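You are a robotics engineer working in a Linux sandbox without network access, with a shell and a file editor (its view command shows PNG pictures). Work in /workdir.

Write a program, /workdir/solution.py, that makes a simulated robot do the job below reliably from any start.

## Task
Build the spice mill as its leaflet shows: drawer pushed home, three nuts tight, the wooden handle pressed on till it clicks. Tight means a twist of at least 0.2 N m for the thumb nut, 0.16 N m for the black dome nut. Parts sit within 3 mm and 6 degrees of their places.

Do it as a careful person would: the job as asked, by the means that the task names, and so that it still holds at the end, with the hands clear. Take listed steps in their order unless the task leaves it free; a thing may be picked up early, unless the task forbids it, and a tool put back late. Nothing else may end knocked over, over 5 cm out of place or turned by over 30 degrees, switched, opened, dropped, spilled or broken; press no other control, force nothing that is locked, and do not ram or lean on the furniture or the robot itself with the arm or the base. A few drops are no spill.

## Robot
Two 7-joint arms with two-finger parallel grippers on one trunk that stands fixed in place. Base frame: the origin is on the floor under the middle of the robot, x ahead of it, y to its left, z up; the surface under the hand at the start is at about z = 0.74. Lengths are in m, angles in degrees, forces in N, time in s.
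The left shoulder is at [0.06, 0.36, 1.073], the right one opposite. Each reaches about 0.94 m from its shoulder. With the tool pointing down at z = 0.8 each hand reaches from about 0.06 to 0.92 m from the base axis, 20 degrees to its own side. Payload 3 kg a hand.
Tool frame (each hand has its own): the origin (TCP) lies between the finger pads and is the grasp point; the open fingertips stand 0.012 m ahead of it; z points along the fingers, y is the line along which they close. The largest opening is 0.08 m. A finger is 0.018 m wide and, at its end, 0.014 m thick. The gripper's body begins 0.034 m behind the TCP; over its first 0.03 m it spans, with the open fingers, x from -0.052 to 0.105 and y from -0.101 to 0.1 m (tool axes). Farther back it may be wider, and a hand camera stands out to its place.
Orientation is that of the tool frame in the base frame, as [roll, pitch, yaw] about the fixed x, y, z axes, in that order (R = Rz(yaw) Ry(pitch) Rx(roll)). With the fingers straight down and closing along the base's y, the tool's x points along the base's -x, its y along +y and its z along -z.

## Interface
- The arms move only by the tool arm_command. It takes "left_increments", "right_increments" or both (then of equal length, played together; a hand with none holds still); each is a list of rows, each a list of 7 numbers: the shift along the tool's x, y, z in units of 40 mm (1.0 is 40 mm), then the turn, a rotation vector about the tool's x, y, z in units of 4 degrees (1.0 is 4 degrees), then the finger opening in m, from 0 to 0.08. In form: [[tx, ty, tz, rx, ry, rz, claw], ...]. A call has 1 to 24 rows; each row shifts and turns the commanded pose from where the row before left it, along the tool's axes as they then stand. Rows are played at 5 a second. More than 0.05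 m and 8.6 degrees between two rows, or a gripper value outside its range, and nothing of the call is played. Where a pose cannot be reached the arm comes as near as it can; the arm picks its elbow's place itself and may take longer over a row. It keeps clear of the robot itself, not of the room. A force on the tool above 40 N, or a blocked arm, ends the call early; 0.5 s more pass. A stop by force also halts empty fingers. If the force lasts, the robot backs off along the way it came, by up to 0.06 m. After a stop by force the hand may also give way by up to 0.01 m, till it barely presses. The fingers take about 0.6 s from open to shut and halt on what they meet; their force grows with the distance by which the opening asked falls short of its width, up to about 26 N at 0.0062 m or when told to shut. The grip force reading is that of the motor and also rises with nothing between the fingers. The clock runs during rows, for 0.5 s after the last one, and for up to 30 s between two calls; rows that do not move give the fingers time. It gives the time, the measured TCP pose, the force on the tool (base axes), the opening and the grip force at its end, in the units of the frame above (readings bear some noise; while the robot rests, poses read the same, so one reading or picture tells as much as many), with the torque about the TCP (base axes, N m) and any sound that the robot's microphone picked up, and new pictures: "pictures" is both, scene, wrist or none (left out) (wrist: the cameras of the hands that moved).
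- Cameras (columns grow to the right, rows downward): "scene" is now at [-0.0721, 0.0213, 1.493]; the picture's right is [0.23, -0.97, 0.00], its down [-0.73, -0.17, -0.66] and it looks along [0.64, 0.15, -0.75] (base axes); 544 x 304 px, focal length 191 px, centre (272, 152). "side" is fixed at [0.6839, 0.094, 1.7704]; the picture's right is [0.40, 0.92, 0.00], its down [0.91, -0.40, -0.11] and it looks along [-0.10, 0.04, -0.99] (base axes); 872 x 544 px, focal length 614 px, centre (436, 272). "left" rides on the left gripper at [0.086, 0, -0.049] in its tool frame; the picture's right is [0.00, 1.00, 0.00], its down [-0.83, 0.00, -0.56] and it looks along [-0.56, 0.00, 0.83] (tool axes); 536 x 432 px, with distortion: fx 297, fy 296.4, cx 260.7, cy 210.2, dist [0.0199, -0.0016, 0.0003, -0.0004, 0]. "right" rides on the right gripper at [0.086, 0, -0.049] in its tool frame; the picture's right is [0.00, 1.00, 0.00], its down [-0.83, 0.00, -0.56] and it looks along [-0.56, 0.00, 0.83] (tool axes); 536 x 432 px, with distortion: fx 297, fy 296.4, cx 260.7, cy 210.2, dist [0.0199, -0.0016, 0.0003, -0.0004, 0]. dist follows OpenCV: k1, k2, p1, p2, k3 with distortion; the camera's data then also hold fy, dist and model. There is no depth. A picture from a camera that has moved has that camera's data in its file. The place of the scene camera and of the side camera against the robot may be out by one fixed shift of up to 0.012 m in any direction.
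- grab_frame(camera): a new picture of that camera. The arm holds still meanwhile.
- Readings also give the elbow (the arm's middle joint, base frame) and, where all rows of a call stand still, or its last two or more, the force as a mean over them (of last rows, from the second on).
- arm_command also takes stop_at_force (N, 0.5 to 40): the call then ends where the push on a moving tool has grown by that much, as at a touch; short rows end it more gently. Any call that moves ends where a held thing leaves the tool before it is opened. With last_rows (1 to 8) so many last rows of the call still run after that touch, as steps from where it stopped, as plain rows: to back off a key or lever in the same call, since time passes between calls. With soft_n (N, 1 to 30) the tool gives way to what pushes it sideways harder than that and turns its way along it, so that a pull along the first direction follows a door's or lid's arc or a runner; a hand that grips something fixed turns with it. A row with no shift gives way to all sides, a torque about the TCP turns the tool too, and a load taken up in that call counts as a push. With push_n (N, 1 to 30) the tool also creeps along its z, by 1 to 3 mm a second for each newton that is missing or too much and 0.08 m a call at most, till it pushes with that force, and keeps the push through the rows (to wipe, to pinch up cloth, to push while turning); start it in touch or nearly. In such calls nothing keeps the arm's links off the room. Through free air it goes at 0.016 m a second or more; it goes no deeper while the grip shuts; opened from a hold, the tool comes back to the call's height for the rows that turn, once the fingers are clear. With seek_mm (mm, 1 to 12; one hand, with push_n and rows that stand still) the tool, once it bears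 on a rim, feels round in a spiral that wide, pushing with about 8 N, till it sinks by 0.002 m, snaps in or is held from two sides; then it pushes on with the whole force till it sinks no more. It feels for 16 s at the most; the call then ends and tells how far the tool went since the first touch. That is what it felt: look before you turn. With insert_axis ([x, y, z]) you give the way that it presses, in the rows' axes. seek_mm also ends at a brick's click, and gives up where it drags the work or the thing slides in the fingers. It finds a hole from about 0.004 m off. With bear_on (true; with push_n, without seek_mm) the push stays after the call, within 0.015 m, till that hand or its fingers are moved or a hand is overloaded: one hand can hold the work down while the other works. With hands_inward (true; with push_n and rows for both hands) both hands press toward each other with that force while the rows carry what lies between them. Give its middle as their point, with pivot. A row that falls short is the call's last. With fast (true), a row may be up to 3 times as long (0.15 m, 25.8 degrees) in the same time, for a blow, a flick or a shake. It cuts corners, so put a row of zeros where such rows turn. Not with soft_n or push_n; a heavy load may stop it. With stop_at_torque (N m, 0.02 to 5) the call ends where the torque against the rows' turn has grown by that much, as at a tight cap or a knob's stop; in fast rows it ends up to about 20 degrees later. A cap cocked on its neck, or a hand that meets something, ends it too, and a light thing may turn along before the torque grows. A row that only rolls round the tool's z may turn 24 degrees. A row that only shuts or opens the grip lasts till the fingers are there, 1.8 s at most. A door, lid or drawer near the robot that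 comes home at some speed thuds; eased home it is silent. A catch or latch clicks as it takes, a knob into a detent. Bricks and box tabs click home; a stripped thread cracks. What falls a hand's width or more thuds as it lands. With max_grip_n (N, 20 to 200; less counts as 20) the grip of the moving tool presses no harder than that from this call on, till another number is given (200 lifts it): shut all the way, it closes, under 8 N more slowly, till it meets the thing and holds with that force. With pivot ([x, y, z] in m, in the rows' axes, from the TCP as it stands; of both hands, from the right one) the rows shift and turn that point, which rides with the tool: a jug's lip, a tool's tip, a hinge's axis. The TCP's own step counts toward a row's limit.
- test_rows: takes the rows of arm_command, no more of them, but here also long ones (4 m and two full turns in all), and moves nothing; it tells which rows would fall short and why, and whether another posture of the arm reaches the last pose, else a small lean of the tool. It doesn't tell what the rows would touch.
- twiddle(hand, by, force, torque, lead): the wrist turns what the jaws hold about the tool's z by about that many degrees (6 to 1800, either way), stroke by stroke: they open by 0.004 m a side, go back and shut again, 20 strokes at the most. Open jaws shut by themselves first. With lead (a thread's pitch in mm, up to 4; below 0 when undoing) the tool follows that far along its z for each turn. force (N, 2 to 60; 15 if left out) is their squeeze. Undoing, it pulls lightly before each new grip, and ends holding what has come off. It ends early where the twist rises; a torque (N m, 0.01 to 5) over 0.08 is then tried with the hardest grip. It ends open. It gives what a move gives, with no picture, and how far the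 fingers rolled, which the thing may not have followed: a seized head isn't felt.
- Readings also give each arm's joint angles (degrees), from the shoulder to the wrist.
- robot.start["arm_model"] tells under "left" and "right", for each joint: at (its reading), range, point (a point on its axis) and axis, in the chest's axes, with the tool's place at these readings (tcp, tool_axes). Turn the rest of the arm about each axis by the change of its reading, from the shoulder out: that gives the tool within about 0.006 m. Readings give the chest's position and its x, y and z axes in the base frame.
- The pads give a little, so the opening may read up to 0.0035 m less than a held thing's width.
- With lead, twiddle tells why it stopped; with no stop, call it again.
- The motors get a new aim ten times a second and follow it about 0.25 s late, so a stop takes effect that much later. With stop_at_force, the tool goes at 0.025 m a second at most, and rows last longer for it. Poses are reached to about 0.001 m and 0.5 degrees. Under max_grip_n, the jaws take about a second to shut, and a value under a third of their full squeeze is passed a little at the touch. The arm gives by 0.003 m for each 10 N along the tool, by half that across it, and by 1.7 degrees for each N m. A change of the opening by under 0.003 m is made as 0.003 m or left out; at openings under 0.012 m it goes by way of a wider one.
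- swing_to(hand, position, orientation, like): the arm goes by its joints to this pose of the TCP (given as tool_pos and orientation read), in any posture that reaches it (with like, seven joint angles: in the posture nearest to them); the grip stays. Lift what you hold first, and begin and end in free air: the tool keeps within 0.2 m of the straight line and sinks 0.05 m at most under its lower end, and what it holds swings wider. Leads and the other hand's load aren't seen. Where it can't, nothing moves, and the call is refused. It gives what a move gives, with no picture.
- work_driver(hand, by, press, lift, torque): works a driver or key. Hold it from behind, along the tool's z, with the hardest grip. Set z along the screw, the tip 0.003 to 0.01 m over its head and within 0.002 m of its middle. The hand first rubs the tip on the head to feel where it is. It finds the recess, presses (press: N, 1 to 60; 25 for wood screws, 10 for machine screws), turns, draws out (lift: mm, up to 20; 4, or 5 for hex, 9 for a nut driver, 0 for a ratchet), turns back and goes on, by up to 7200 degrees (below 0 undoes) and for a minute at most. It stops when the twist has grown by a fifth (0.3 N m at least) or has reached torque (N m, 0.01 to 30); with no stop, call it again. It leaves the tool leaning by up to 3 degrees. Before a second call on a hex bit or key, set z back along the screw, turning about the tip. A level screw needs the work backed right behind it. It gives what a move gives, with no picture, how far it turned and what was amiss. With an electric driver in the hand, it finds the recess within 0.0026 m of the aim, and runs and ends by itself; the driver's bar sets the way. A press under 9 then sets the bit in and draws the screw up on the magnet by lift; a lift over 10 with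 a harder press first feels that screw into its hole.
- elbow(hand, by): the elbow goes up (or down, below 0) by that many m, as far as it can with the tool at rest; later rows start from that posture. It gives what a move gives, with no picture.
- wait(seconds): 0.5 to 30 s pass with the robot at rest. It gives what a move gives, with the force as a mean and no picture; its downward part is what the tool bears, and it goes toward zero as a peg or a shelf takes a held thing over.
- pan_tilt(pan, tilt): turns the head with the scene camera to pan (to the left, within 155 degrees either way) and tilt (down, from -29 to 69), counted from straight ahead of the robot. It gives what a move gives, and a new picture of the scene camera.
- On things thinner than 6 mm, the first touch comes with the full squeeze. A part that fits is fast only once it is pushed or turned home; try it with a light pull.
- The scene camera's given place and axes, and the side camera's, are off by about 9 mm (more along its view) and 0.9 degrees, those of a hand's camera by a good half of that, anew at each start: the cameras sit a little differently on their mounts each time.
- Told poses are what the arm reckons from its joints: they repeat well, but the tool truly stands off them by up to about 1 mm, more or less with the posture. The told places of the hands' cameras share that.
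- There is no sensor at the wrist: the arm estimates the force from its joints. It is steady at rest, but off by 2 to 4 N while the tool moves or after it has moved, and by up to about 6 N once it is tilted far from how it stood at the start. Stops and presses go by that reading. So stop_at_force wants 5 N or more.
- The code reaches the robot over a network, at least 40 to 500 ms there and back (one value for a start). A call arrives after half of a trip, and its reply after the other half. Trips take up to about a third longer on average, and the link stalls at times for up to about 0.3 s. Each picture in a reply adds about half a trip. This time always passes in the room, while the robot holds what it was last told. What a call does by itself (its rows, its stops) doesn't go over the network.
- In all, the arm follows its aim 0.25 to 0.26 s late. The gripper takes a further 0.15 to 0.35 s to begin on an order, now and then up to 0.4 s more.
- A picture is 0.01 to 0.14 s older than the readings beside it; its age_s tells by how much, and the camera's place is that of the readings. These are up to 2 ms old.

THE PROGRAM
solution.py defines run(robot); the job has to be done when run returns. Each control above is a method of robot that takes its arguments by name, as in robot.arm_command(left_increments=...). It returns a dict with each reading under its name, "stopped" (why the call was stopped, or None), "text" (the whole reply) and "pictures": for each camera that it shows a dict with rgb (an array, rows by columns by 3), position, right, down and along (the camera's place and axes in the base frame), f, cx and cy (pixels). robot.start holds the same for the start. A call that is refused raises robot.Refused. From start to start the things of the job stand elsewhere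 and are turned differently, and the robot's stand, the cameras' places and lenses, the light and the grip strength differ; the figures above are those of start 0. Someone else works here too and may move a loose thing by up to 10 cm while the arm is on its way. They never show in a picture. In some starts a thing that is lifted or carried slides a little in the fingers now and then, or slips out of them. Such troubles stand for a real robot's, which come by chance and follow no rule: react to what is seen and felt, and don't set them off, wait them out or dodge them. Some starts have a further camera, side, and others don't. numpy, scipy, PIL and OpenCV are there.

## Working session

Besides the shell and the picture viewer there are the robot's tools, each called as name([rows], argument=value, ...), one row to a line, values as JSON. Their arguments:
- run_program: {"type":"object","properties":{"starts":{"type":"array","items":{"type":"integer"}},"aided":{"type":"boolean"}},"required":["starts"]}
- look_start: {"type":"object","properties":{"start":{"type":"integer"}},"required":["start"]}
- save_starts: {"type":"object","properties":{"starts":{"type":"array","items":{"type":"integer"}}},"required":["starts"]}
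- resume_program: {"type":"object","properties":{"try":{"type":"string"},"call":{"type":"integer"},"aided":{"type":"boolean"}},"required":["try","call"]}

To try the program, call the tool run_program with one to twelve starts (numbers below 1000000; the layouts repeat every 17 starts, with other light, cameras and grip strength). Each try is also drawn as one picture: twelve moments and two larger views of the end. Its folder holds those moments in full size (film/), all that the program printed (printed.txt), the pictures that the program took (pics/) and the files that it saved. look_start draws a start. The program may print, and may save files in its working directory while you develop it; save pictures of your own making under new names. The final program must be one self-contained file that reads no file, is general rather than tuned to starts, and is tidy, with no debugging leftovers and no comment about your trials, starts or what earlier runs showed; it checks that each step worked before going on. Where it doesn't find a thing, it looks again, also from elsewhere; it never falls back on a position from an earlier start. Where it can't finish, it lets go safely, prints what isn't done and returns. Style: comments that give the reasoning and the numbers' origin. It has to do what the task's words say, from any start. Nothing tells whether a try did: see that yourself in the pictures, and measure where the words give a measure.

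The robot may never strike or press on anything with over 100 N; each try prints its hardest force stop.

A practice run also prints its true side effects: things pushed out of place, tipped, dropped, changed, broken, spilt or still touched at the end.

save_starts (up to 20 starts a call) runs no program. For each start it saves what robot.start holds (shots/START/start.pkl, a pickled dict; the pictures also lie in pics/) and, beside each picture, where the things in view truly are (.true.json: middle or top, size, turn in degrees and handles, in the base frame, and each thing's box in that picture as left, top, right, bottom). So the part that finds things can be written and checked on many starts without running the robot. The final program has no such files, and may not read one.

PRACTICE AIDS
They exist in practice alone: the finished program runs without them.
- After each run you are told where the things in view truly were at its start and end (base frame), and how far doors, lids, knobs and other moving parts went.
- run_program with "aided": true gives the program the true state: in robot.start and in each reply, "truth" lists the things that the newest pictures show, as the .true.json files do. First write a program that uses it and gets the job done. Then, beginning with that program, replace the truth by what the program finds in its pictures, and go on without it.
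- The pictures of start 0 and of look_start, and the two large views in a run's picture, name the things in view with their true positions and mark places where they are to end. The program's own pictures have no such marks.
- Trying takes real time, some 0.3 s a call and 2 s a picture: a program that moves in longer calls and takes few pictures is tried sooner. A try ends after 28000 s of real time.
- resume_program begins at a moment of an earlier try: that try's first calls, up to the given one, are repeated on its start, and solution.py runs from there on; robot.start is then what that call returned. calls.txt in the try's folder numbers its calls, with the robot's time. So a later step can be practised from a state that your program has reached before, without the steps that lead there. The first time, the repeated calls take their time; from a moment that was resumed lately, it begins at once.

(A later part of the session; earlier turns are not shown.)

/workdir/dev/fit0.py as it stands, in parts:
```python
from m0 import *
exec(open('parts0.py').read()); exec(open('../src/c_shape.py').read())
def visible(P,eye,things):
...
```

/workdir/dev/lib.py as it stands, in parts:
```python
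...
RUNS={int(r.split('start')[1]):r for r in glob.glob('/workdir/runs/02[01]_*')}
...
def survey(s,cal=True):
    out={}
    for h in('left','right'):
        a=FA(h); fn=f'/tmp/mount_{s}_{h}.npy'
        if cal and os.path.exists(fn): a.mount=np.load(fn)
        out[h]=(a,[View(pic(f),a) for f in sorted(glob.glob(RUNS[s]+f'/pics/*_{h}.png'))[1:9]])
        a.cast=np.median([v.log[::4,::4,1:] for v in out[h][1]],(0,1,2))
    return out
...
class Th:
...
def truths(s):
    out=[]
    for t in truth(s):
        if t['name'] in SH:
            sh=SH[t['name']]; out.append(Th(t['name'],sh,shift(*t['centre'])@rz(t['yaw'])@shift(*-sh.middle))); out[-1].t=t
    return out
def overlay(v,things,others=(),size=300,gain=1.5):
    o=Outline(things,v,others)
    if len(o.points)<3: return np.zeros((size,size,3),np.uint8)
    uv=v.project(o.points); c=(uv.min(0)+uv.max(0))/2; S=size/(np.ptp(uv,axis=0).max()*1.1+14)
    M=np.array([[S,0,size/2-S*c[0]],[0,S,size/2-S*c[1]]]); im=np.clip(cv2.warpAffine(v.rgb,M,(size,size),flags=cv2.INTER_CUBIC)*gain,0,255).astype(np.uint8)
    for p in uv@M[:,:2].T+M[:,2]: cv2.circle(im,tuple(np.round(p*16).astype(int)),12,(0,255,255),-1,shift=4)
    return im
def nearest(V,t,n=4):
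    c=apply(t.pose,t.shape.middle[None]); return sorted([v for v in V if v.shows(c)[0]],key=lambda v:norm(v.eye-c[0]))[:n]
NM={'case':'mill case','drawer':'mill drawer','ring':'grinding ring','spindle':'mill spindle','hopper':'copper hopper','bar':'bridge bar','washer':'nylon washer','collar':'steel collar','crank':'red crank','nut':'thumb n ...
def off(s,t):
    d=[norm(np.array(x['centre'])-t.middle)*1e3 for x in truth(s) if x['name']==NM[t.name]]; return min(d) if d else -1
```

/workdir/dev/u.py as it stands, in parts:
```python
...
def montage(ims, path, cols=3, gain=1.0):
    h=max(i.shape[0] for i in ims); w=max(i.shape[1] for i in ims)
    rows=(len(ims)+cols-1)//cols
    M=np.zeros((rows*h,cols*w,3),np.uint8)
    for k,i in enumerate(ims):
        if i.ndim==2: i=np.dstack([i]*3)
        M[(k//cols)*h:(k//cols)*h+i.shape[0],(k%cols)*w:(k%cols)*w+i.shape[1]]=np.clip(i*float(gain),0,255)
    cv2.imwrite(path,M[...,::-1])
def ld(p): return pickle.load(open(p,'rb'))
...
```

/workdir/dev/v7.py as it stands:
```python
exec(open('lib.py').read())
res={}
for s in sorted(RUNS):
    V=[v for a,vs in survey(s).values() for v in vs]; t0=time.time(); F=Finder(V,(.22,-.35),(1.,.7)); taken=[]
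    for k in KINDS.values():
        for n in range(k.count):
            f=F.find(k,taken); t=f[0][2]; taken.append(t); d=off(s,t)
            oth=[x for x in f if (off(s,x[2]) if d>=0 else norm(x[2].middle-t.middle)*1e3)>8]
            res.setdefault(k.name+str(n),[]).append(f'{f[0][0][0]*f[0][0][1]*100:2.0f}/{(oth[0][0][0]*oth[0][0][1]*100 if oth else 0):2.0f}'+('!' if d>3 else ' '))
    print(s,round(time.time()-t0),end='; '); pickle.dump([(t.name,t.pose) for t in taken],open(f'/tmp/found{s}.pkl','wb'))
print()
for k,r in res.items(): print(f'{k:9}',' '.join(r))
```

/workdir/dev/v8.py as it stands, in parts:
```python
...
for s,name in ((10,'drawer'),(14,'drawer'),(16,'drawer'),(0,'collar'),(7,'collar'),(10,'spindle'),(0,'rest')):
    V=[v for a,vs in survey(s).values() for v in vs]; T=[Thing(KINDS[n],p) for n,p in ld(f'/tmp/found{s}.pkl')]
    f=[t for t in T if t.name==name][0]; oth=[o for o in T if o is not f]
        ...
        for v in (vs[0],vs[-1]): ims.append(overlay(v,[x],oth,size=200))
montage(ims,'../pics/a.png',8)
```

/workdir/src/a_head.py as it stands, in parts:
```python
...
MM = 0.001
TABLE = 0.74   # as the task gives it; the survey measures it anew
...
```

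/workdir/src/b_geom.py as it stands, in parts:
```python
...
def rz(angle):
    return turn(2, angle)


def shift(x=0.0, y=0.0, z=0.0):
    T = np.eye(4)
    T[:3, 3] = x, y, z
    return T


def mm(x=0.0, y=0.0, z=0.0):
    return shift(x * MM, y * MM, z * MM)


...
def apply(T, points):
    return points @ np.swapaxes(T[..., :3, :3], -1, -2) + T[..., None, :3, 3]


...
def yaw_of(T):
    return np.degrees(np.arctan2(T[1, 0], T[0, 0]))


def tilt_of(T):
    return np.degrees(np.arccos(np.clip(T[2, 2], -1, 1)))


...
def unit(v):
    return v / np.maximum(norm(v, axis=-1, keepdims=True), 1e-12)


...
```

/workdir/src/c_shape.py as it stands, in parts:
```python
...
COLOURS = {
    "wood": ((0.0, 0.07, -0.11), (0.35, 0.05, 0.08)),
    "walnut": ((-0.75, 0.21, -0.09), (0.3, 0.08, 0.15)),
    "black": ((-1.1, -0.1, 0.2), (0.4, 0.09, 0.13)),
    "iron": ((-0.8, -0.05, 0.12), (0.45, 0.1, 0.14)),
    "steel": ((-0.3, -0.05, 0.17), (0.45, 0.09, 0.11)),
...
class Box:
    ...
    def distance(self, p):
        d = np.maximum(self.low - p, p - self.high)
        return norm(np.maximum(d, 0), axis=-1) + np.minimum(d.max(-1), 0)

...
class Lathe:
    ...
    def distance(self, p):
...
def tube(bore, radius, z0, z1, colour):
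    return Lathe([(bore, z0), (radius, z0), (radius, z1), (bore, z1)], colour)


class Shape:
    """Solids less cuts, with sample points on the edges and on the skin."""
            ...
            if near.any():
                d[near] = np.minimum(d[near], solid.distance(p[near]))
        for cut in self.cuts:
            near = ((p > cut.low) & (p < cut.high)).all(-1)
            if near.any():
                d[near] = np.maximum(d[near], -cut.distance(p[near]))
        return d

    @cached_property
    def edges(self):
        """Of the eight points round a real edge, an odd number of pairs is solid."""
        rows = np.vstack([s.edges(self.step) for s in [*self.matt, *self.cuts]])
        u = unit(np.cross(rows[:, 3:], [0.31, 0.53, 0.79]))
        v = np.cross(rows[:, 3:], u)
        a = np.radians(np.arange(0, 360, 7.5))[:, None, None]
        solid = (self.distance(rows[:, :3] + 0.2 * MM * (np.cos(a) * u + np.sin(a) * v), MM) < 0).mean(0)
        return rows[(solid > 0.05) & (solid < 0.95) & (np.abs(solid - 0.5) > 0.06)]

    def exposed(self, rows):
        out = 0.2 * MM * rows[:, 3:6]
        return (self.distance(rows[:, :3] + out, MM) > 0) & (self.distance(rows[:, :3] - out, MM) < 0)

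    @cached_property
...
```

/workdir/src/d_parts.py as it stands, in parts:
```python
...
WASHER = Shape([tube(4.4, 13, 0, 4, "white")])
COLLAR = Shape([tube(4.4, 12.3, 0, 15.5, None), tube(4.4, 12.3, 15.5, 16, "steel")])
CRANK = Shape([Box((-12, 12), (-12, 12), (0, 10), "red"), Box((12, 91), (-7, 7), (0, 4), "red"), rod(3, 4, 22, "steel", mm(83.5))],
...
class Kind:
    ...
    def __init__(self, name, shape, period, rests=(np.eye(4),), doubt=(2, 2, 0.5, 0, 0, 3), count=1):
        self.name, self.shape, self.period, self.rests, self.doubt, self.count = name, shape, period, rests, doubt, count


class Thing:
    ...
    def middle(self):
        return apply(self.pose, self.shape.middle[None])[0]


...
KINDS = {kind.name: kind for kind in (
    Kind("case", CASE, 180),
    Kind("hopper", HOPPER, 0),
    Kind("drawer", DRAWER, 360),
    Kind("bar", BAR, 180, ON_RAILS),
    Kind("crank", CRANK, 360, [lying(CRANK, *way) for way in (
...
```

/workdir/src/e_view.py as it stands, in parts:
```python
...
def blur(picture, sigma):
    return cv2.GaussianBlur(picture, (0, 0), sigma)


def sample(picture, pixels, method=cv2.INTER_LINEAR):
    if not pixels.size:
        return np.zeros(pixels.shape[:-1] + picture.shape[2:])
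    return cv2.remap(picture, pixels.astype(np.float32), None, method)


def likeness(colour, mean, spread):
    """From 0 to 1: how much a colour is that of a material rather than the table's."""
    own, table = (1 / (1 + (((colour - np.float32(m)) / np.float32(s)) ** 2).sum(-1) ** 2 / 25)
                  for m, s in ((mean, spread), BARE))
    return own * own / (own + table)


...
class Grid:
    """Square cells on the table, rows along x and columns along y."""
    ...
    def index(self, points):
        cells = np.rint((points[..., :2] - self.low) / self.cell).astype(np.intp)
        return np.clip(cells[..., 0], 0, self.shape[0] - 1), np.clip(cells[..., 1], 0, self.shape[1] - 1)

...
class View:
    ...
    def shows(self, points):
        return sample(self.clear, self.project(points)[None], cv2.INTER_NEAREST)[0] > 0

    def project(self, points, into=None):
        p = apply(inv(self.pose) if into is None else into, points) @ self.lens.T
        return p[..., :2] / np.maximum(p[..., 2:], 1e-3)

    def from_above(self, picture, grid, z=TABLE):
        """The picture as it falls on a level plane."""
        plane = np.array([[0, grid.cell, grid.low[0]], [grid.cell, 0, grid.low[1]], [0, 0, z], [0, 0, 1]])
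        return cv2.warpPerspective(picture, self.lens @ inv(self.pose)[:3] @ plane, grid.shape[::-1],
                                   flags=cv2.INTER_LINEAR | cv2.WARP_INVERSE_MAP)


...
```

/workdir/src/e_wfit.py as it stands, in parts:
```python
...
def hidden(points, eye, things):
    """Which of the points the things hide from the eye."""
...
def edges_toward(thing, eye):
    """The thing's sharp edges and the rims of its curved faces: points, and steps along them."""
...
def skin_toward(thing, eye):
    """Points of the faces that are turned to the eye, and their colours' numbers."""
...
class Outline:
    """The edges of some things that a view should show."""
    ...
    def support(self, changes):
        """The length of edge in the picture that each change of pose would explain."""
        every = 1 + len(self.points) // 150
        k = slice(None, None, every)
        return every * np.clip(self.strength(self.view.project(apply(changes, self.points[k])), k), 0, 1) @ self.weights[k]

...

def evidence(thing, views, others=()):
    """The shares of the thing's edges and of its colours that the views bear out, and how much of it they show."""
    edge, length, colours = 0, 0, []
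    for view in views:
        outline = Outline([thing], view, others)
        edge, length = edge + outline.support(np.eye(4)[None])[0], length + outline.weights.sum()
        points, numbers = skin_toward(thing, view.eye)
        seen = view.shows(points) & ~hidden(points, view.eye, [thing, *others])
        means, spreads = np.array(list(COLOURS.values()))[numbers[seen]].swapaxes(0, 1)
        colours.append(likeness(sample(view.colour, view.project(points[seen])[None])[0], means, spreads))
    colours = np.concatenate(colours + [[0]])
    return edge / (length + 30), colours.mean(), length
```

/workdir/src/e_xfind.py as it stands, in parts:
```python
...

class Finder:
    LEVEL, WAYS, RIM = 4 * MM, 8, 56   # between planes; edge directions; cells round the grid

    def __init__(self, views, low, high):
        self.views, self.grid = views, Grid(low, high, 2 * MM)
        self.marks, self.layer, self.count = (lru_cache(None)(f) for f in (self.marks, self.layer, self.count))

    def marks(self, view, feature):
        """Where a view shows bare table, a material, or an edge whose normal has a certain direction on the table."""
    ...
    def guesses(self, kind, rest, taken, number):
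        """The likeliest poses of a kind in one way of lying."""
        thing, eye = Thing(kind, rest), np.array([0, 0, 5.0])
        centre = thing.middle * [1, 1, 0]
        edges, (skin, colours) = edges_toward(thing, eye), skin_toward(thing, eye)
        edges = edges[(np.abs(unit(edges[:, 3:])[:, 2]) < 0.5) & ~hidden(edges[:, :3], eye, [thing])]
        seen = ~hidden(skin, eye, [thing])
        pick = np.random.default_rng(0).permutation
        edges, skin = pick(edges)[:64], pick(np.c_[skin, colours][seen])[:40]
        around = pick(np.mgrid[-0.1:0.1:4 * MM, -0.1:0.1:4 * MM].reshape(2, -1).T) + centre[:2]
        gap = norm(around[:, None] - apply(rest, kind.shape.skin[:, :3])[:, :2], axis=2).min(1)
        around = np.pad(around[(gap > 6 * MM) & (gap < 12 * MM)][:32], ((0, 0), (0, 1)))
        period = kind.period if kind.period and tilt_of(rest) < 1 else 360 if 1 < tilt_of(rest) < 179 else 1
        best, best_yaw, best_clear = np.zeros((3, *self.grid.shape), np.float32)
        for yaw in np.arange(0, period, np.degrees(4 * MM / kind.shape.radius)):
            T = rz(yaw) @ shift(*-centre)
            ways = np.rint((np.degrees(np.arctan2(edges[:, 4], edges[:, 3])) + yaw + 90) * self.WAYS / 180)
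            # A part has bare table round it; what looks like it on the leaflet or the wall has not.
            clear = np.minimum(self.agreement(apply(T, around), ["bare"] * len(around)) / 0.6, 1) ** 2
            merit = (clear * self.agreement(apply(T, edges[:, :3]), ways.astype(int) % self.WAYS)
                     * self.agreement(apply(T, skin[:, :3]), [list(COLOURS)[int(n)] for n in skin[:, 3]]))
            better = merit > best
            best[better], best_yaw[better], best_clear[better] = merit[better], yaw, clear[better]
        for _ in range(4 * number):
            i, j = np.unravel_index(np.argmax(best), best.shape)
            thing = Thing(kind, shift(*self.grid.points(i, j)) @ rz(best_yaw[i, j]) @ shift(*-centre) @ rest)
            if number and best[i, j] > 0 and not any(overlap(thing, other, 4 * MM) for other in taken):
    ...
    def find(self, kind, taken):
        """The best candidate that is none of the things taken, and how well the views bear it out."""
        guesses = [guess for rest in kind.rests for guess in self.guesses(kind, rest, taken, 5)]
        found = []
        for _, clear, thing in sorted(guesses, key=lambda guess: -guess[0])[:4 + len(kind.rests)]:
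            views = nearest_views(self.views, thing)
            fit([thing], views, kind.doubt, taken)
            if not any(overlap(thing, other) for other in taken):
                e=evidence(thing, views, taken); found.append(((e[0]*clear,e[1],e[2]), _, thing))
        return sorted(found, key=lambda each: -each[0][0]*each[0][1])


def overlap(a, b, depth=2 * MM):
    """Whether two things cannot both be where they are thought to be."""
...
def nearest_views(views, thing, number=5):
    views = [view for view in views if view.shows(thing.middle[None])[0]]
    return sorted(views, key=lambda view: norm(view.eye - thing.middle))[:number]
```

View /workdir/pics/a.png

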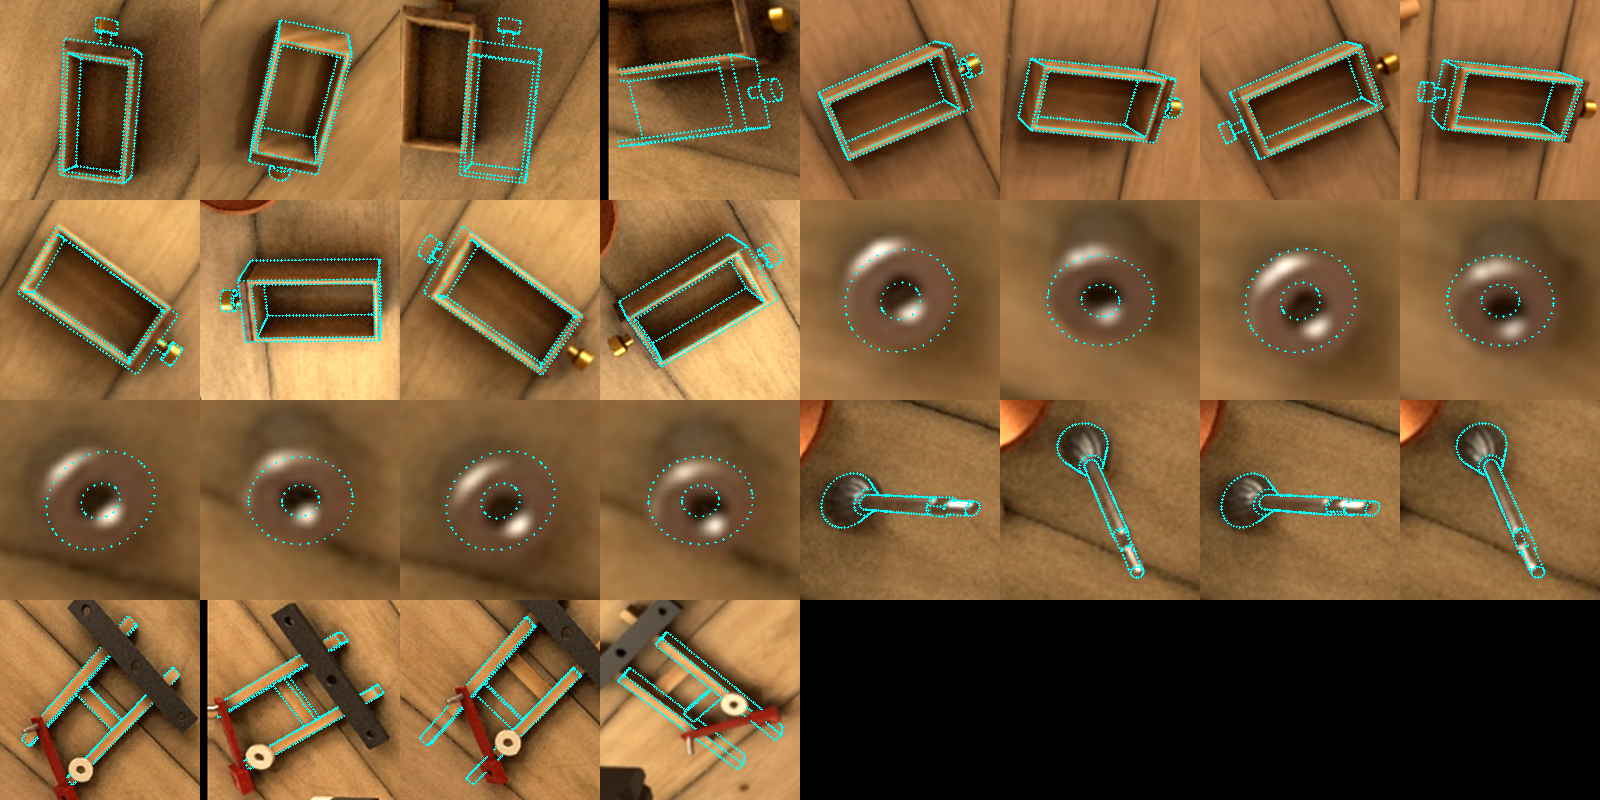

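```bash
cd /workdir/dev; cat > v10.py <<'E'
exec(open('lib.py').read())
def mk(mode):
    def ridges(self):
        r, g, b = cv2.split(self.rgb / np.exp(np.float32([self.arm.cast[0], 0, self.arm.cast[1]])))
        light = blur((r + g + b) / 3, 0.9); out=0; xx=yy=xy=0
        if 'log' in mode: ch=[(light,.015*light),(blur(self.log[...,1],1.0),.003),(blur(self.log[...,2],1.0),.005)]
        else: ch=[(light,.015*light),(blur(r-g,1.3),.003*light),(blur(b-g,1.3),.005*light)]
        for channel, least in ch:
            dx, dy = (cv2.Sobel(channel, -1, a, 1 - a, scale=1 / 8) for a in (1, 0)); e=dx*dx+dy*dy
            noise = 2 * np.median(e) + least ** 2
            out=out+np.dstack([dx*dx-dy*dy,2*dx*dy])/(1.5*blur(e,2)+2*noise)[...,None]/2
            xx, yy, xy = xx + dx * dx / noise, yy + dy * dy / noise, xy + dx * dy / noise
        return out if 'sep' in mode else np.dstack([xx - yy, 2 * xy]) / (1.5 * blur(xx + yy, 2) + 3)[..., None]
    return ridges
FULL=Shape([tube(4.4,12.3,0,16,'steel')])
np.set_printoptions(precision=1,suppress=True,linewidth=170); R={}
for s in sorted(RUNS):
    V=[v for a,vs in survey(s).values() for v in vs]
    for mode in ('joint','sep','log','seplog'):
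        for v in V: v.ridges=mk(mode)(v)
        T=[t for t in truths(s) if t.t.get('tilt',0)<3]; c=[t for t in T if t.name=='steel collar'][0]
        for t in T+[Th('full collar',FULL,c.pose)]:
            vs=nearest(V,t,5); P=t.pose; oth=[o for o in T if o is not t and not(o is c and t.name=='full collar')]
            t.pose=mm(1.5,-1.5)@P
            fit([t],vs,(3,3,.3,0,0,2),oth); e=evidence(t,vs,oth)[0]; d=(t.pose-P)[:2,3]*1e3
            t.pose=mm(7,5)@P; e2=evidence(t,vs,oth)[0]; t.pose=P
            R.setdefault(t.name,{}).setdefault(mode,[]).append(np.r_[d,e*100,e2*100])
for k,r in R.items(): print(f'{k:16}',*[f'{m} {np.mean(x,0)[:2]} {np.sqrt(np.var(x,0)[:2].sum()):.2f} {np.mean(x,0)[2]:.0f}/{np.mean(x,0)[3]:.0f} |' for m,x in r.items()])
T=[Thing(KINDS[n],p) for n,p in ld('/tmp/found0.pkl')]; t=Thing(KINDS['rest'],[x for x in truths(0) if x.name==NM['rest']][0].pose); print([(o.name,overlap(t,o)) for o in T if overlap(t,o)])
E
python v10.py
```

```text
mill case        joint [-0.1  0.1] 0.80 57/18 | sep [-0.   0.1] 0.84 59/20 | log [-0.  0.] 0.79 59/20 | seplog [-0.  0.] 0.82 65/23 |
mill drawer      joint [ 0.3 -0.8] 1.19 61/27 | sep [ 0.2 -0.9] 1.18 66/31 | log [ 0.4 -0.5] 1.19 57/30 | seplog [ 0.4 -0.5] 1.24 62/36 |
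grinding ring    joint [-0.4 -0.7] 0.81 69/27 | sep [-0.5 -0.7] 0.83 72/31 | log [-0.3 -0.5] 0.83 70/30 | seplog [-0.3 -0.5] 0.83 75/35 |
mill spindle     joint [0.  0.1] 1.08 41/18 | sep [-0.2 -0.5] 0.96 45/20 | log [-0.2 -0.6] 0.85 44/19 | seplog [-0.2 -0.6] 0.87 49/22 |
copper hopper    joint [-0.2  0.1] 0.78 73/27 | sep [-0.2  0.2] 0.78 75/29 | log [0.2 0.8] 0.91 69/28 | seplog [0.  0.5] 0.86 76/32 |
bridge bar       joint [ 0.  -0.4] 0.74 71/13 | sep [ 0.  -0.6] 0.78 72/13 | log [ 0.1 -0.5] 0.77 72/14 | seplog [ 0.1 -0.4] 0.77 80/15 |
nylon washer     joint [-0.2 -0.3] 0.87 89/22 | sep [-0.1 -0.3] 0.88 93/28 | log [-0.2 -0.2] 0.87 85/21 | seplog [-0.2 -0.2] 0.86 91/26 |
steel collar     joint [-1.1 -1.4] 1.18 60/13 | sep [-0.7 -0.9] 1.72 61/13 | log [-1.  -1.2] 1.09 65/14 | seplog [-1.  -1.3] 1.10 69/16 |
thumb nut        joint [-0.1  0.1] 0.86 70/22 | sep [-0.1  0.1] 0.99 75/26 | log [0.6 1. ] 1.03 64/22 | seplog [0.1 0.3] 1.03 70/27 |
black dome nut   joint [0.1 0.1] 0.89 80/19 | sep [0.1 0. ] 0.91 71/19 | log [0.  0.2] 0.79 67/18 | seplog [0.1 0.2] 0.95 74/21 |
mill parts rest  joint [-0.3 -0. ] 0.81 64/25 | sep [-0.3 -0.1] 0.82 66/32 | log [-0.4  0. ] 0.79 63/28 | seplog [-0.4 -0. ] 0.81 65/34 |
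spindle holder   joint [-0.3 -0.1] 0.67 71/15 | sep [-0.2 -0.1] 0.65 67/17 | log [-0.4 -0.1] 0.68 67/17 | seplog [-0.5 -0.1] 0.71 68/20 |
full collar      joint [-0.6 -0.9] 1.45 54/18 | sep [-0.3 -0.3] 1.79 54/18 | log [-0.9 -1.1] 0.97 58/19 | seplog [-0.9 -1.1] 0.99 60/21 |
red crank        joint [0.  0.1] 0.55 68/12 | sep [0.1 0. ] 0.73 68/15 | log [0.2 0.7] 0.51 64/11 | seplog [0.1 0.2] 0.69 69/17 |
[]
```

```bash
cd /workdir; python - <<'E'
s=open('src/e_wfit.py').read()
old=s[s.index('def evidence'):]
new='''def evidence(thing, views, others=()):
    """From 0 to 1: how well the views bear out the thing's edges and each of its colours."""
    edge, length, alike, count = 0, 0, np.zeros(len(COLOURS)), np.zeros(len(COLOURS))
    for view in views:
        outline = Outline([thing], view, others)
        edge, length = edge + outline.support(np.eye(4)[None])[0], length + outline.weights.sum()
        points, colours = skin_toward(thing, view.eye)
        seen = view.shows(points) & ~hidden(points, view.eye, [thing, *others])
        means, spreads = np.array(list(COLOURS.values()))[colours[seen]].swapaxes(0, 1)
        np.add.at(alike, colours[seen], likeness(sample(view.colour, view.project(points[seen])[None])[0], means, spreads))
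        np.add.at(count, colours[seen], 1)
    weight = np.minimum(count, 30)   # a small knob tells as much as a long wall
    return edge / (length + 30) * (weight @ (alike / np.maximum(count, 1))) / (weight.sum() + 1)
'''
s=s.replace(old,new); open('src/e_wfit.py','w').write(s)
s=open('src/e_xfind.py').read()
s=s.replace("e=evidence(thing, views, taken); found.append(((e[0]*clear,e[1],e[2]), _, thing))","found.append(((evidence(thing, views, taken)*clear,1), _, thing))")
s=s.replace('''        seen = ~hidden(skin, eye, [thing])
        pick = np.random.default_rng(0).permutation
        edges, skin = pick(edges)[:64], pick(np.c_[skin, colours][seen])[:40]
''','''        skin = np.c_[skin, colours][~hidden(skin, eye, [thing])]
        edges, skin = some(edges, 80), np.vstack([some(skin[skin[:, 3] == n], 24) for n in set(colours)])
''')
s=s.replace("pick(np.mgrid[-0.1:0.1:4 * MM, -0.1:0.1:4 * MM].reshape(2, -1).T) + centre[:2]","np.mgrid[-0.1:0.1:4 * MM, -0.1:0.1:4 * MM].reshape(2, -1).T + centre[:2]").replace("around[(gap > 6 * MM) & (gap < 12 * MM)][:32]","some(around[(gap > 6 * MM) & (gap < 12 * MM)], 32)")
s=s.replace("class Finder:",'''def some(rows, number):
    return np.random.default_rng(0).permutation(rows)[:number]


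class Finder:''')
s=s.replace("/ 0.6, 1) ** 2","/ 0.4, 1) ** 2")
open('src/e_xfind.py','w').write(s)
s=open('src/d_parts.py').read()
s=s.replace('tube(4.4, 12.3, 0, 15.5, None), tube(4.4, 12.3, 15.5, 16, "steel")','tube(4.4, 12.3, 0, 14.5, None), tube(4.4, 12.3, 14.5, 15, "steel")')
open('src/d_parts.py','w').write(s)
E
cd dev; python v7.py; cat > v11.py <<'E'
exec(open('lib.py').read())
s=0;V=[v for a,vs in survey(s).values() for v in vs]; F=Finder(V,(.22,-.35),(1.,.7)); T=[Thing(KINDS[n],p) for n,p in ld('/tmp/found0.pkl') if n!='rest']
for m,c,t in F.guesses(KINDS['rest'],np.eye(4),[],10): print(round(m,3),round(c,2),t.middle.round(3),round(yaw_of(t.pose)),[o.name for o in T if overlap(t,o,.004)],[o.name for o in T if overlap(t,o,.002)])
E
python v11.py
```

```text
0 17; 2 17; 3 16; 7 15; 9 15; 10 15; 11 15; 14 15; 15 17; 16 17; 
case0     41/11  37/10  34/17  33/11  41/12  36/11  35/ 9  34/10  39/14  38/12 
hopper0   59/20  49/21  56/14  57/17  58/ 0  54/10  58/ 7  27/ 8  60/ 0  61/ 0 
drawer0   50/23  44/17  44/18  42/21  53/15  39/15  42/17  43/25  45/25  29/17 
bar0      64/44  64/44  65/45  54/38  63/46  63/39  65/41  69/45  64/45  62/41 
crank0    45/31  50/25  43/20  56/27  44/28  45/20  55/27  48/30  47/26  51/29 
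washer0   76/30  74/28  75/32  68/24  78/27  83/28  79/29  73/28  84/28  81/26 
ring0     48/11  48/ 9  48/ 9  49/14  41/11  36/10  46/11  42/13  52/13  46/ 9 
nut0      67/13  75/16  63/18  63/10  62/23  71/12  63/22  67/16  60/17  73/14 
nut1      65/13  66/16  40/18  62/10  59/23  66/12  49/22  65/16  17/17! 14/14!
spindle0  27/27! 25/18  29/13  28/17  26/23  23/15! 15/15! 29/21  25/16  23/16 
dome0     57/17  52/24  58/ 0  56/ 0  53/ 0  52/ 0  68/ 0  54/ 0  57/ 0  63/ 0 
collar0   37/31! 34/23  57/38  32/32! 45/45! 56/56! 59/17  48/37  69/43  63/56 
rest0     42/14  31/21  35/25  12/11  12/12! 10/10! 33/26  33/27  33/26  29/23 
holder0   57/26  51/25  52/18  51/20  59/23  51/25  55/28  60/25  59/24  56/22 
handle0   32/14  27/23  39/21  46/16  34/16  37/19  40/19  35/15  34/17  40/26 
0.126 1.0 [0.514 0.386 0.747] 0 [] ['nut']
0.122 1.0 [0.508 0.32  0.747] 5 [] []
0.12 1.0 [0.504 0.372 0.747] 178 [] ['nut']
0.118 1.0 [0.514 0.334 0.747] 0 [] []
0.117 1.0 [ 0.696 -0.144  0.747] 89 [] []
0.112 1.0 [ 0.516 -0.08   0.747] 178 [] ['drawer']
0.11 1.0 [0.5   0.388 0.747] 170 [] ['nut']
0.108 1.0 [ 0.516 -0.064  0.747] 178 [] ['drawer']
0.106 1.0 [0.464 0.318 0.747] 0 [] []
0.104 1.0 [ 0.734 -0.144  0.747] 89 [] []
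```

```bash
cd /workdir/dev; cat > v12.py <<'E'
exec(open('lib.py').read())
ims=[]; np.set_printoptions(precision=2,suppress=True,linewidth=150)
for s,name in ((0,'spindle'),(9,'spindle'),(14,'spindle'),(11,'spindle'),(2,'handle'),(16,'handle'),(9,'nut'),(2,'collar')):
    V=[v for a,vs in survey(s).values() for v in vs]; F=Finder(V,(.22,-.35),(1.,.7)); T=[Thing(KINDS[n],p) for n,p in ld(f'/tmp/found{s}.pkl')]
    k=[t.name for t in T].index(name); oth=T[:k]
    f=F.find(KINDS[name],oth); print(s,name,[(round(e[0],2),round(float(m),2),round(off(s,t))) for e,m,t in f])
    for e,m,x in f[:4]:
        vs=nearest_views(V,x)
        for v in (vs[0],vs[-1]): ims.append(overlay(v,[x],oth,size=180))
    ims+=[ims[-1]*0]*(-len(ims)%8)
montage(ims,'../pics/a.png',8)
E
python v12.py
```

```text
0 spindle [(np.float64(0.27), 0.11, 451), (np.float64(0.27), 0.12, 2), (np.float64(0.16), 0.11, 381), (np.float64(0.11), 0.09, 416), (np.float64(0.1), 0.09, 383)]
9 spindle [(np.float64(0.26), 0.11, 1), (np.float64(0.23), 0.09, 264), (np.float64(0.19), 0.09, 314), (np.float64(0.14), 0.11, 253), (np.float64(0.1), 0.09, 639)]
14 spindle [(np.float64(0.29), 0.11, 1), (np.float64(0.21), 0.1, 429), (np.float64(0.17), 0.09, 325), (np.float64(0.16), 0.11, 371), (np.float64(0.13), 0.09, 366)]
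11 spindle [(np.float64(0.15), 0.09, 223), (np.float64(0.12), 0.1, 856), (np.float64(0.1), 0.09, 608), (np.float64(0.09), 0.08, 627), (np.float64(0.06), 0.1, 505)]
2 handle [(np.float64(0.27), 0.2, 1), (np.float64(0.23), 0.21, 533), (np.float64(0.14), 0.17, 584)]
16 handle [(np.float64(0.4), 0.3, 1), (np.float64(0.26), 0.16, 19)]
9 nut [(np.float64(0.62), 0.3, 1), (np.float64(0.59), 0.25, 2), (np.float64(0.23), 0.09, 9), (np.float64(0.13), 0.08, 255)]
2 collar [(np.float64(0.34), 0.23, 2), (np.float64(0.23), 0.18, 753), (np.float64(0.13), 0.16, 510), (np.float64(0.12), 0.16, 574), (np.float64(0.0), 0.34, 502)]
```

View /workdir/pics/a.png

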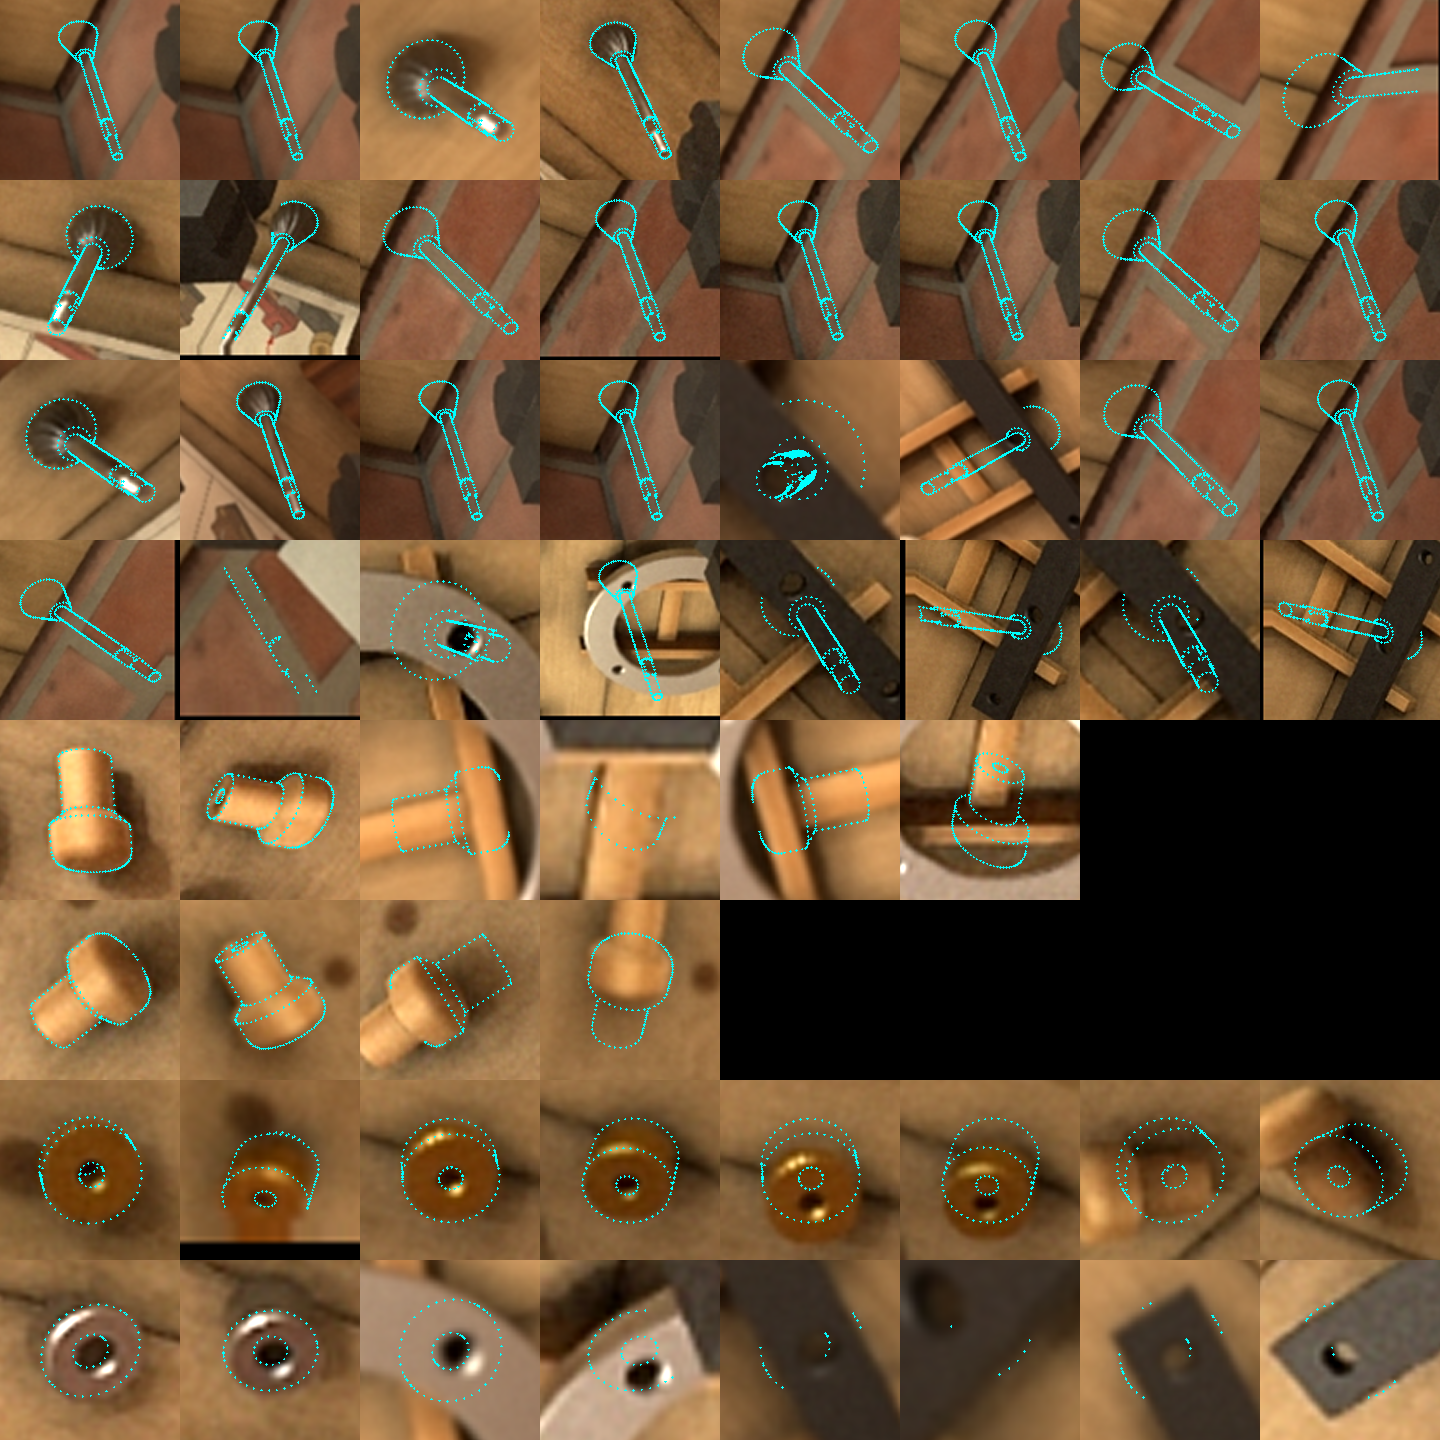

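```bash
cd /workdir; cat > src/e_xfind.py <<'E'
# ---------------------------------------------------------------------------
# Finding.  The views are laid over each other on level planes; a thing's edges
# and colours coincide only on the plane at their own height.
# ---------------------------------------------------------------------------

def some(rows, number):
    return np.random.default_rng(0).permutation(rows)[:number]


def disc(radius):
    return (np.hypot(*np.ogrid[-int(radius):int(radius) + 1, -int(radius):int(radius) + 1]) <= radius).astype(np.uint8)


def heights(things, grid):
    """How far the things rise above the table in each cell."""
    top = np.zeros(grid.shape, np.float32)
    for thing in things:
        points = apply(thing.pose, thing.shape.dust)
        np.maximum.at(top, grid.index(points), (points[:, 2] - TABLE).astype(np.float32))
    return top


def overlap(a, b, depth=2 * MM):
    """Whether two things cannot both be where they are thought to be."""
    if norm(a.middle - b.middle) > a.shape.radius + b.shape.radius:
        return False
    small, large = sorted((a, b), key=lambda thing: thing.shape.radius)
    points = apply(inv(large.pose) @ small.pose, small.shape.skin[:, :3])
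    return (large.shape.distance(points, MM) < -depth).mean() > 0.05


def nearest_views(views, thing, number=5):
    views = [view for view in views if view.shows(thing.middle[None])[0]]
    return sorted(views, key=lambda view: norm(view.eye - thing.middle))[:number]


def template(kind, rest):
    """What shows of a part from above: its edges, its colours and a ring of table round it."""
    thing, eye = Thing(kind, rest), np.array([0, 0, 5.0])
    edges, (skin, colours) = edges_toward(thing, eye), skin_toward(thing, eye)
    edges = edges[(np.abs(unit(edges[:, 3:])[:, 2]) < 0.5) & ~hidden(edges[:, :3], eye, [thing])]
    skin = np.c_[skin, colours][~hidden(skin, eye, [thing])]
    ring = np.mgrid[-0.1:0.1:4 * MM, -0.1:0.1:4 * MM, :1].reshape(3, -1).T
    gap = norm(ring[:, None, :2] - apply(rest, kind.shape.skin[:, :3])[:, :2], axis=2).min(1)
    return (some(edges, 80), np.vstack([some(skin[skin[:, 3] == n], 24) for n in set(colours)]),
            some(ring[(gap > 6 * MM) & (gap < 12 * MM)], 32))


class Finder:
    LEVEL, WAYS, RIM = 4 * MM, 8, 56   # between planes; edge directions; cells round the grid

    def __init__(self, views, low, high):
        self.views, self.grid = views, Grid(low, high, 2 * MM)
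        self.marks, self.layer, self.count = (lru_cache(None)(f) for f in (self.marks, self.layer, self.count))
        self.bare = self.total([view.bare for view in views], 0) > 0.25 * self.count(0)

    def marks(self, view, feature):
        """Where a view shows a material, or an edge whose normal has a certain direction on the table."""
        if feature in COLOURS:
            marks = likeness(view.colour, *COLOURS[feature])
        else:
            angle = 2 * np.radians(yaw_of(view.pose) - feature * 180 / self.WAYS)
            marks = np.clip(view.ridges @ np.float32([np.cos(angle), np.sin(angle)]), 0, 1)
        return (255 * marks * view.clear).astype(np.uint8)

    def total(self, pictures, level):
        return sum(view.from_above(picture, self.grid, TABLE + level * self.LEVEL).astype(np.float32)
                   for view, picture in zip(self.views, pictures))

    def count(self, level):
        return self.total([view.clear for view in self.views], level) + 0.5

    def layer(self, level, feature):
        mean = self.total([self.marks(view, feature) for view in self.views], level) / self.count(level)
        return np.pad(mean.astype(np.uint16), self.RIM)

    def agreement(self, points, features, layer):
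        """For each cell, the mean of the features at these points round it."""
        rows, columns = self.grid.shape
        total = np.zeros(self.grid.shape, np.uint16)
        cells = np.rint(points / [self.grid.cell, self.grid.cell, self.LEVEL]).astype(int) + [self.RIM, self.RIM, 0]
        for (i, j, level), feature in zip(cells, features):
            total += layer(level, feature)[i:i + rows, j:j + columns]
        return total.astype(np.float32) / (255 * len(points))

    def guesses(self, kind, rest, covered):
        """The likeliest poses of a part in one way of lying, each with its merit and the bareness round it."""
        edges, skin, ring = template(kind, rest)
        bare = np.pad(255 * np.uint16(self.bare | cv2.dilate(covered, disc(7))), self.RIM)
        period = 360 if 1 < tilt_of(rest) < 179 else kind.period or 1
        best, best_yaw, best_alone = np.zeros((3, *self.grid.shape), np.float32)
        for yaw in np.arange(0, period, np.degrees(4 * MM / kind.shape.radius)):
            T, ways = rz(yaw), np.degrees(np.arctan2(edges[:, 4], edges[:, 3])) + yaw + 90
            # What looks like a part on the leaflet, the wall or another thing has no bare table round it.
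            alone = self.agreement(apply(T, ring), ring, lambda *_: bare) ** 4
            merit = (alone * self.agreement(apply(T, edges[:, :3]), np.rint(ways * self.WAYS / 180) % self.WAYS, self.layer)
                     * self.agreement(apply(T, skin[:, :3]), [list(COLOURS)[int(n)] for n in skin[:, 3]], self.layer))
            better = merit > best
            best[better], best_yaw[better], best_alone[better] = merit[better], yaw, alone[better]
        best[cv2.dilate(covered, disc(2)) > 0] = 0
        for _ in range(16):
            i, j = np.unravel_index(np.argmax(best), best.shape)
            yield best[i, j], best_alone[i, j], Thing(kind, shift(*self.grid.points(i, j)) @ rz(best_yaw[i, j]) @ rest)
            cv2.circle(best, (int(j), int(i)), 6, 0, -1)

    def find(self, kind, taken):
        """The best candidate that is none of the things taken, and how well the views bear it out."""
        covered = np.uint8(heights(taken, self.grid) > 0)
        guesses = sorted((guess for rest in kind.rests for guess in self.guesses(kind, rest, covered)), key=lambda g: -g[0])
        guesses = [(alone * evidence(thing, nearest_views(self.views, thing, 3), taken), alone, thing)
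                   for merit, alone, thing in guesses[:24]
                   if merit > 0.4 * guesses[0][0] and not any(overlap(thing, other, 4 * MM) for other in taken)]
        found = []
        for _, alone, thing in sorted(guesses, key=lambda guess: -guess[0])[:3 + len(kind.rests)]:
            views = nearest_views(self.views, thing)
            fit([thing], views, kind.doubt, taken)
            if not any(overlap(thing, other) for other in taken):
                found.append(((alone * evidence(thing, views, taken), 1), 0, thing))
        return sorted(found, key=lambda each: -each[0][0])
E
python - <<'E'
s=open('src/c_shape.py').read()
s+='''
    @cached_property
    def dust(self):
        """Points that lie thick enough on the solids to leave no cell of a map out."""
        rows = np.vstack([s.skin(1.3 * MM) for s in self.solids])
        return np.vstack([rows[self.distance(rows[:, :3], MM) < 0.1 * MM, :3], self.edges[:, :3]])
'''
open('src/c_shape.py','w').write(s)
s=open('src/d_parts.py').read()
s=s.replace("self.name, self.shape, self.period, self.rests, self.doubt, self.count = name, shape, period, rests, doubt, count","self.name, self.shape, self.period, self.doubt, self.count = name, shape, period, doubt, count\n        self.rests = [shift(*-apply(rest, shape.middle[None])[0, :2]) @ rest for rest in rests]")
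open('src/d_parts.py','w').write(s)
E
cd dev; sed -i "s/f=F.find(k,taken); t=f\[0\]\[2\]/f=F.find(k,taken) or [((0,0),0,Thing(k,np.eye(4)))]; t=f[0][2]/; s/('!' if d>3 else ' ')/('!' if d>6 else '~' if d>2.5 else ' ')/" v7.py; python v7.py
```

```text
0 17; 2 17; 3 18; 7 15; 9 16; 10 16; 11 16; 14 19; 15 17; 16 19; 
case0      6/ 6!  9/ 9!  9/ 6   2/ 2! 21/ 8  13/ 6   5/ 5! 11/ 3  14/ 6  22/ 9 
hopper0   13/ 0   5/ 2  18/ 0  15/ 0  29/ 0  20/ 0  11/ 0   4/ 2  22/ 0  36/ 0 
drawer0   33/10  30/10  17/ 7  24/ 9~ 36/12  17/ 8  21/12  22/10  34/ 8  16/ 6!
bar0      49/38  49/43  44/30  42/27  49/43  55/35  38/34  43/43! 50/37  62/34 
crank0    16/13! 44/15  37/14  57/ 0  22/13  34/11  54/ 0  49/20  32/21  43/24~
washer0   45/ 0  38/ 0  28/14  15/ 7  39/ 0  64/ 0  30/ 0  23/ 0  37/18  35/ 0 
ring0     28/ 8  36/ 9  28/ 9  33/ 8  36/ 8  18/ 8  27/ 5  27/ 9~ 27/ 8  27/ 7 
nut0      49/ 0  75/ 0  32/ 0  48/ 0  46/11  71/ 0  32/11  25/ 9  26/ 9  57/ 0 
nut1      34/ 8  38/10  30/ 0  32/ 9  11/11  44/ 0  15/11  24/ 9   9/ 9!  8/ 8!
spindle0  27/17  26/14  29/ 8  28/12  22/11  23/ 9~ 28/14  29/ 8  19/ 9  23/16 
dome0     57/ 0  52/ 9  58/ 0  56/ 0  47/ 0  52/ 0  68/ 0  53/ 0  50/19  63/ 0 
collar0   24/11~ 30/ 0  57/ 0  32/16  42/ 0  40/ 0  59/ 0  48/ 0  61/ 0  55/ 0 
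rest0     42/25  31/19  35/21  34/18  33/20  36/22  33/20  33/25  33/21  29/18 
holder0   18/17  22/17  16/16! 14/14! 21/13  15/15! 21/15  17/16  19/16  18/13 
handle0   25/11  27/15  26/17  46/12  30/ 9  25/15  35/20  35/11  13/13! 11/11!
```

```bash
cd /workdir/dev; cat > v13.py <<'E'
exec(open('lib.py').read())
ims=[]; P=[]
for s in (0,7,15):
    V=[v for a,vs in survey(s).values() for v in vs]; F=Finder(V,(.22,-.45),(1.,.7)); G=F.grid; n=F.count(0)
    rgb=sum(v.from_above(v.rgb*v.clear[...,None],G) for v in V)/n[...,None]
    ims+=[x[::-1,::-1] for x in (rgb*1.4,255*F.total([v.bare for v in V],0)/n)]
    T=[t for t in truths(s) if t.t.get('tilt',0)<3]; H=cv2.dilate(heights(T,G),disc(2))>0; ring=(cv2.dilate(H.astype('u1'),disc(15))>0)&~H
    i,j=np.nonzero(ring); p=G.points(i,j)[::3]; pl=np.zeros((390,575,3),np.float32)
    for v in V:
        ok=v.shows(p); ok[ok]=~hidden(p[ok],v.eye,[Th('',t.shape,mm(z=4)@t.pose) for t in T]+T); c=sample(blur(v.colour,2),v.project(p[ok])[None])[0]
        for ch,y0 in((1,130),(2,260)):
            np.add.at(pl,(np.clip(y0-c[:,ch]*300,0,389).astype(int),np.clip(450+c[:,0]*200,0,574).astype(int),ch-1),60)
    pl[[130,260]]=90; pl[:,[50,250,450]]=90; ims.append(pl)
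montage(ims,'../pics/a.png',3)
E
python v13.py
```

```text
(no output)
```

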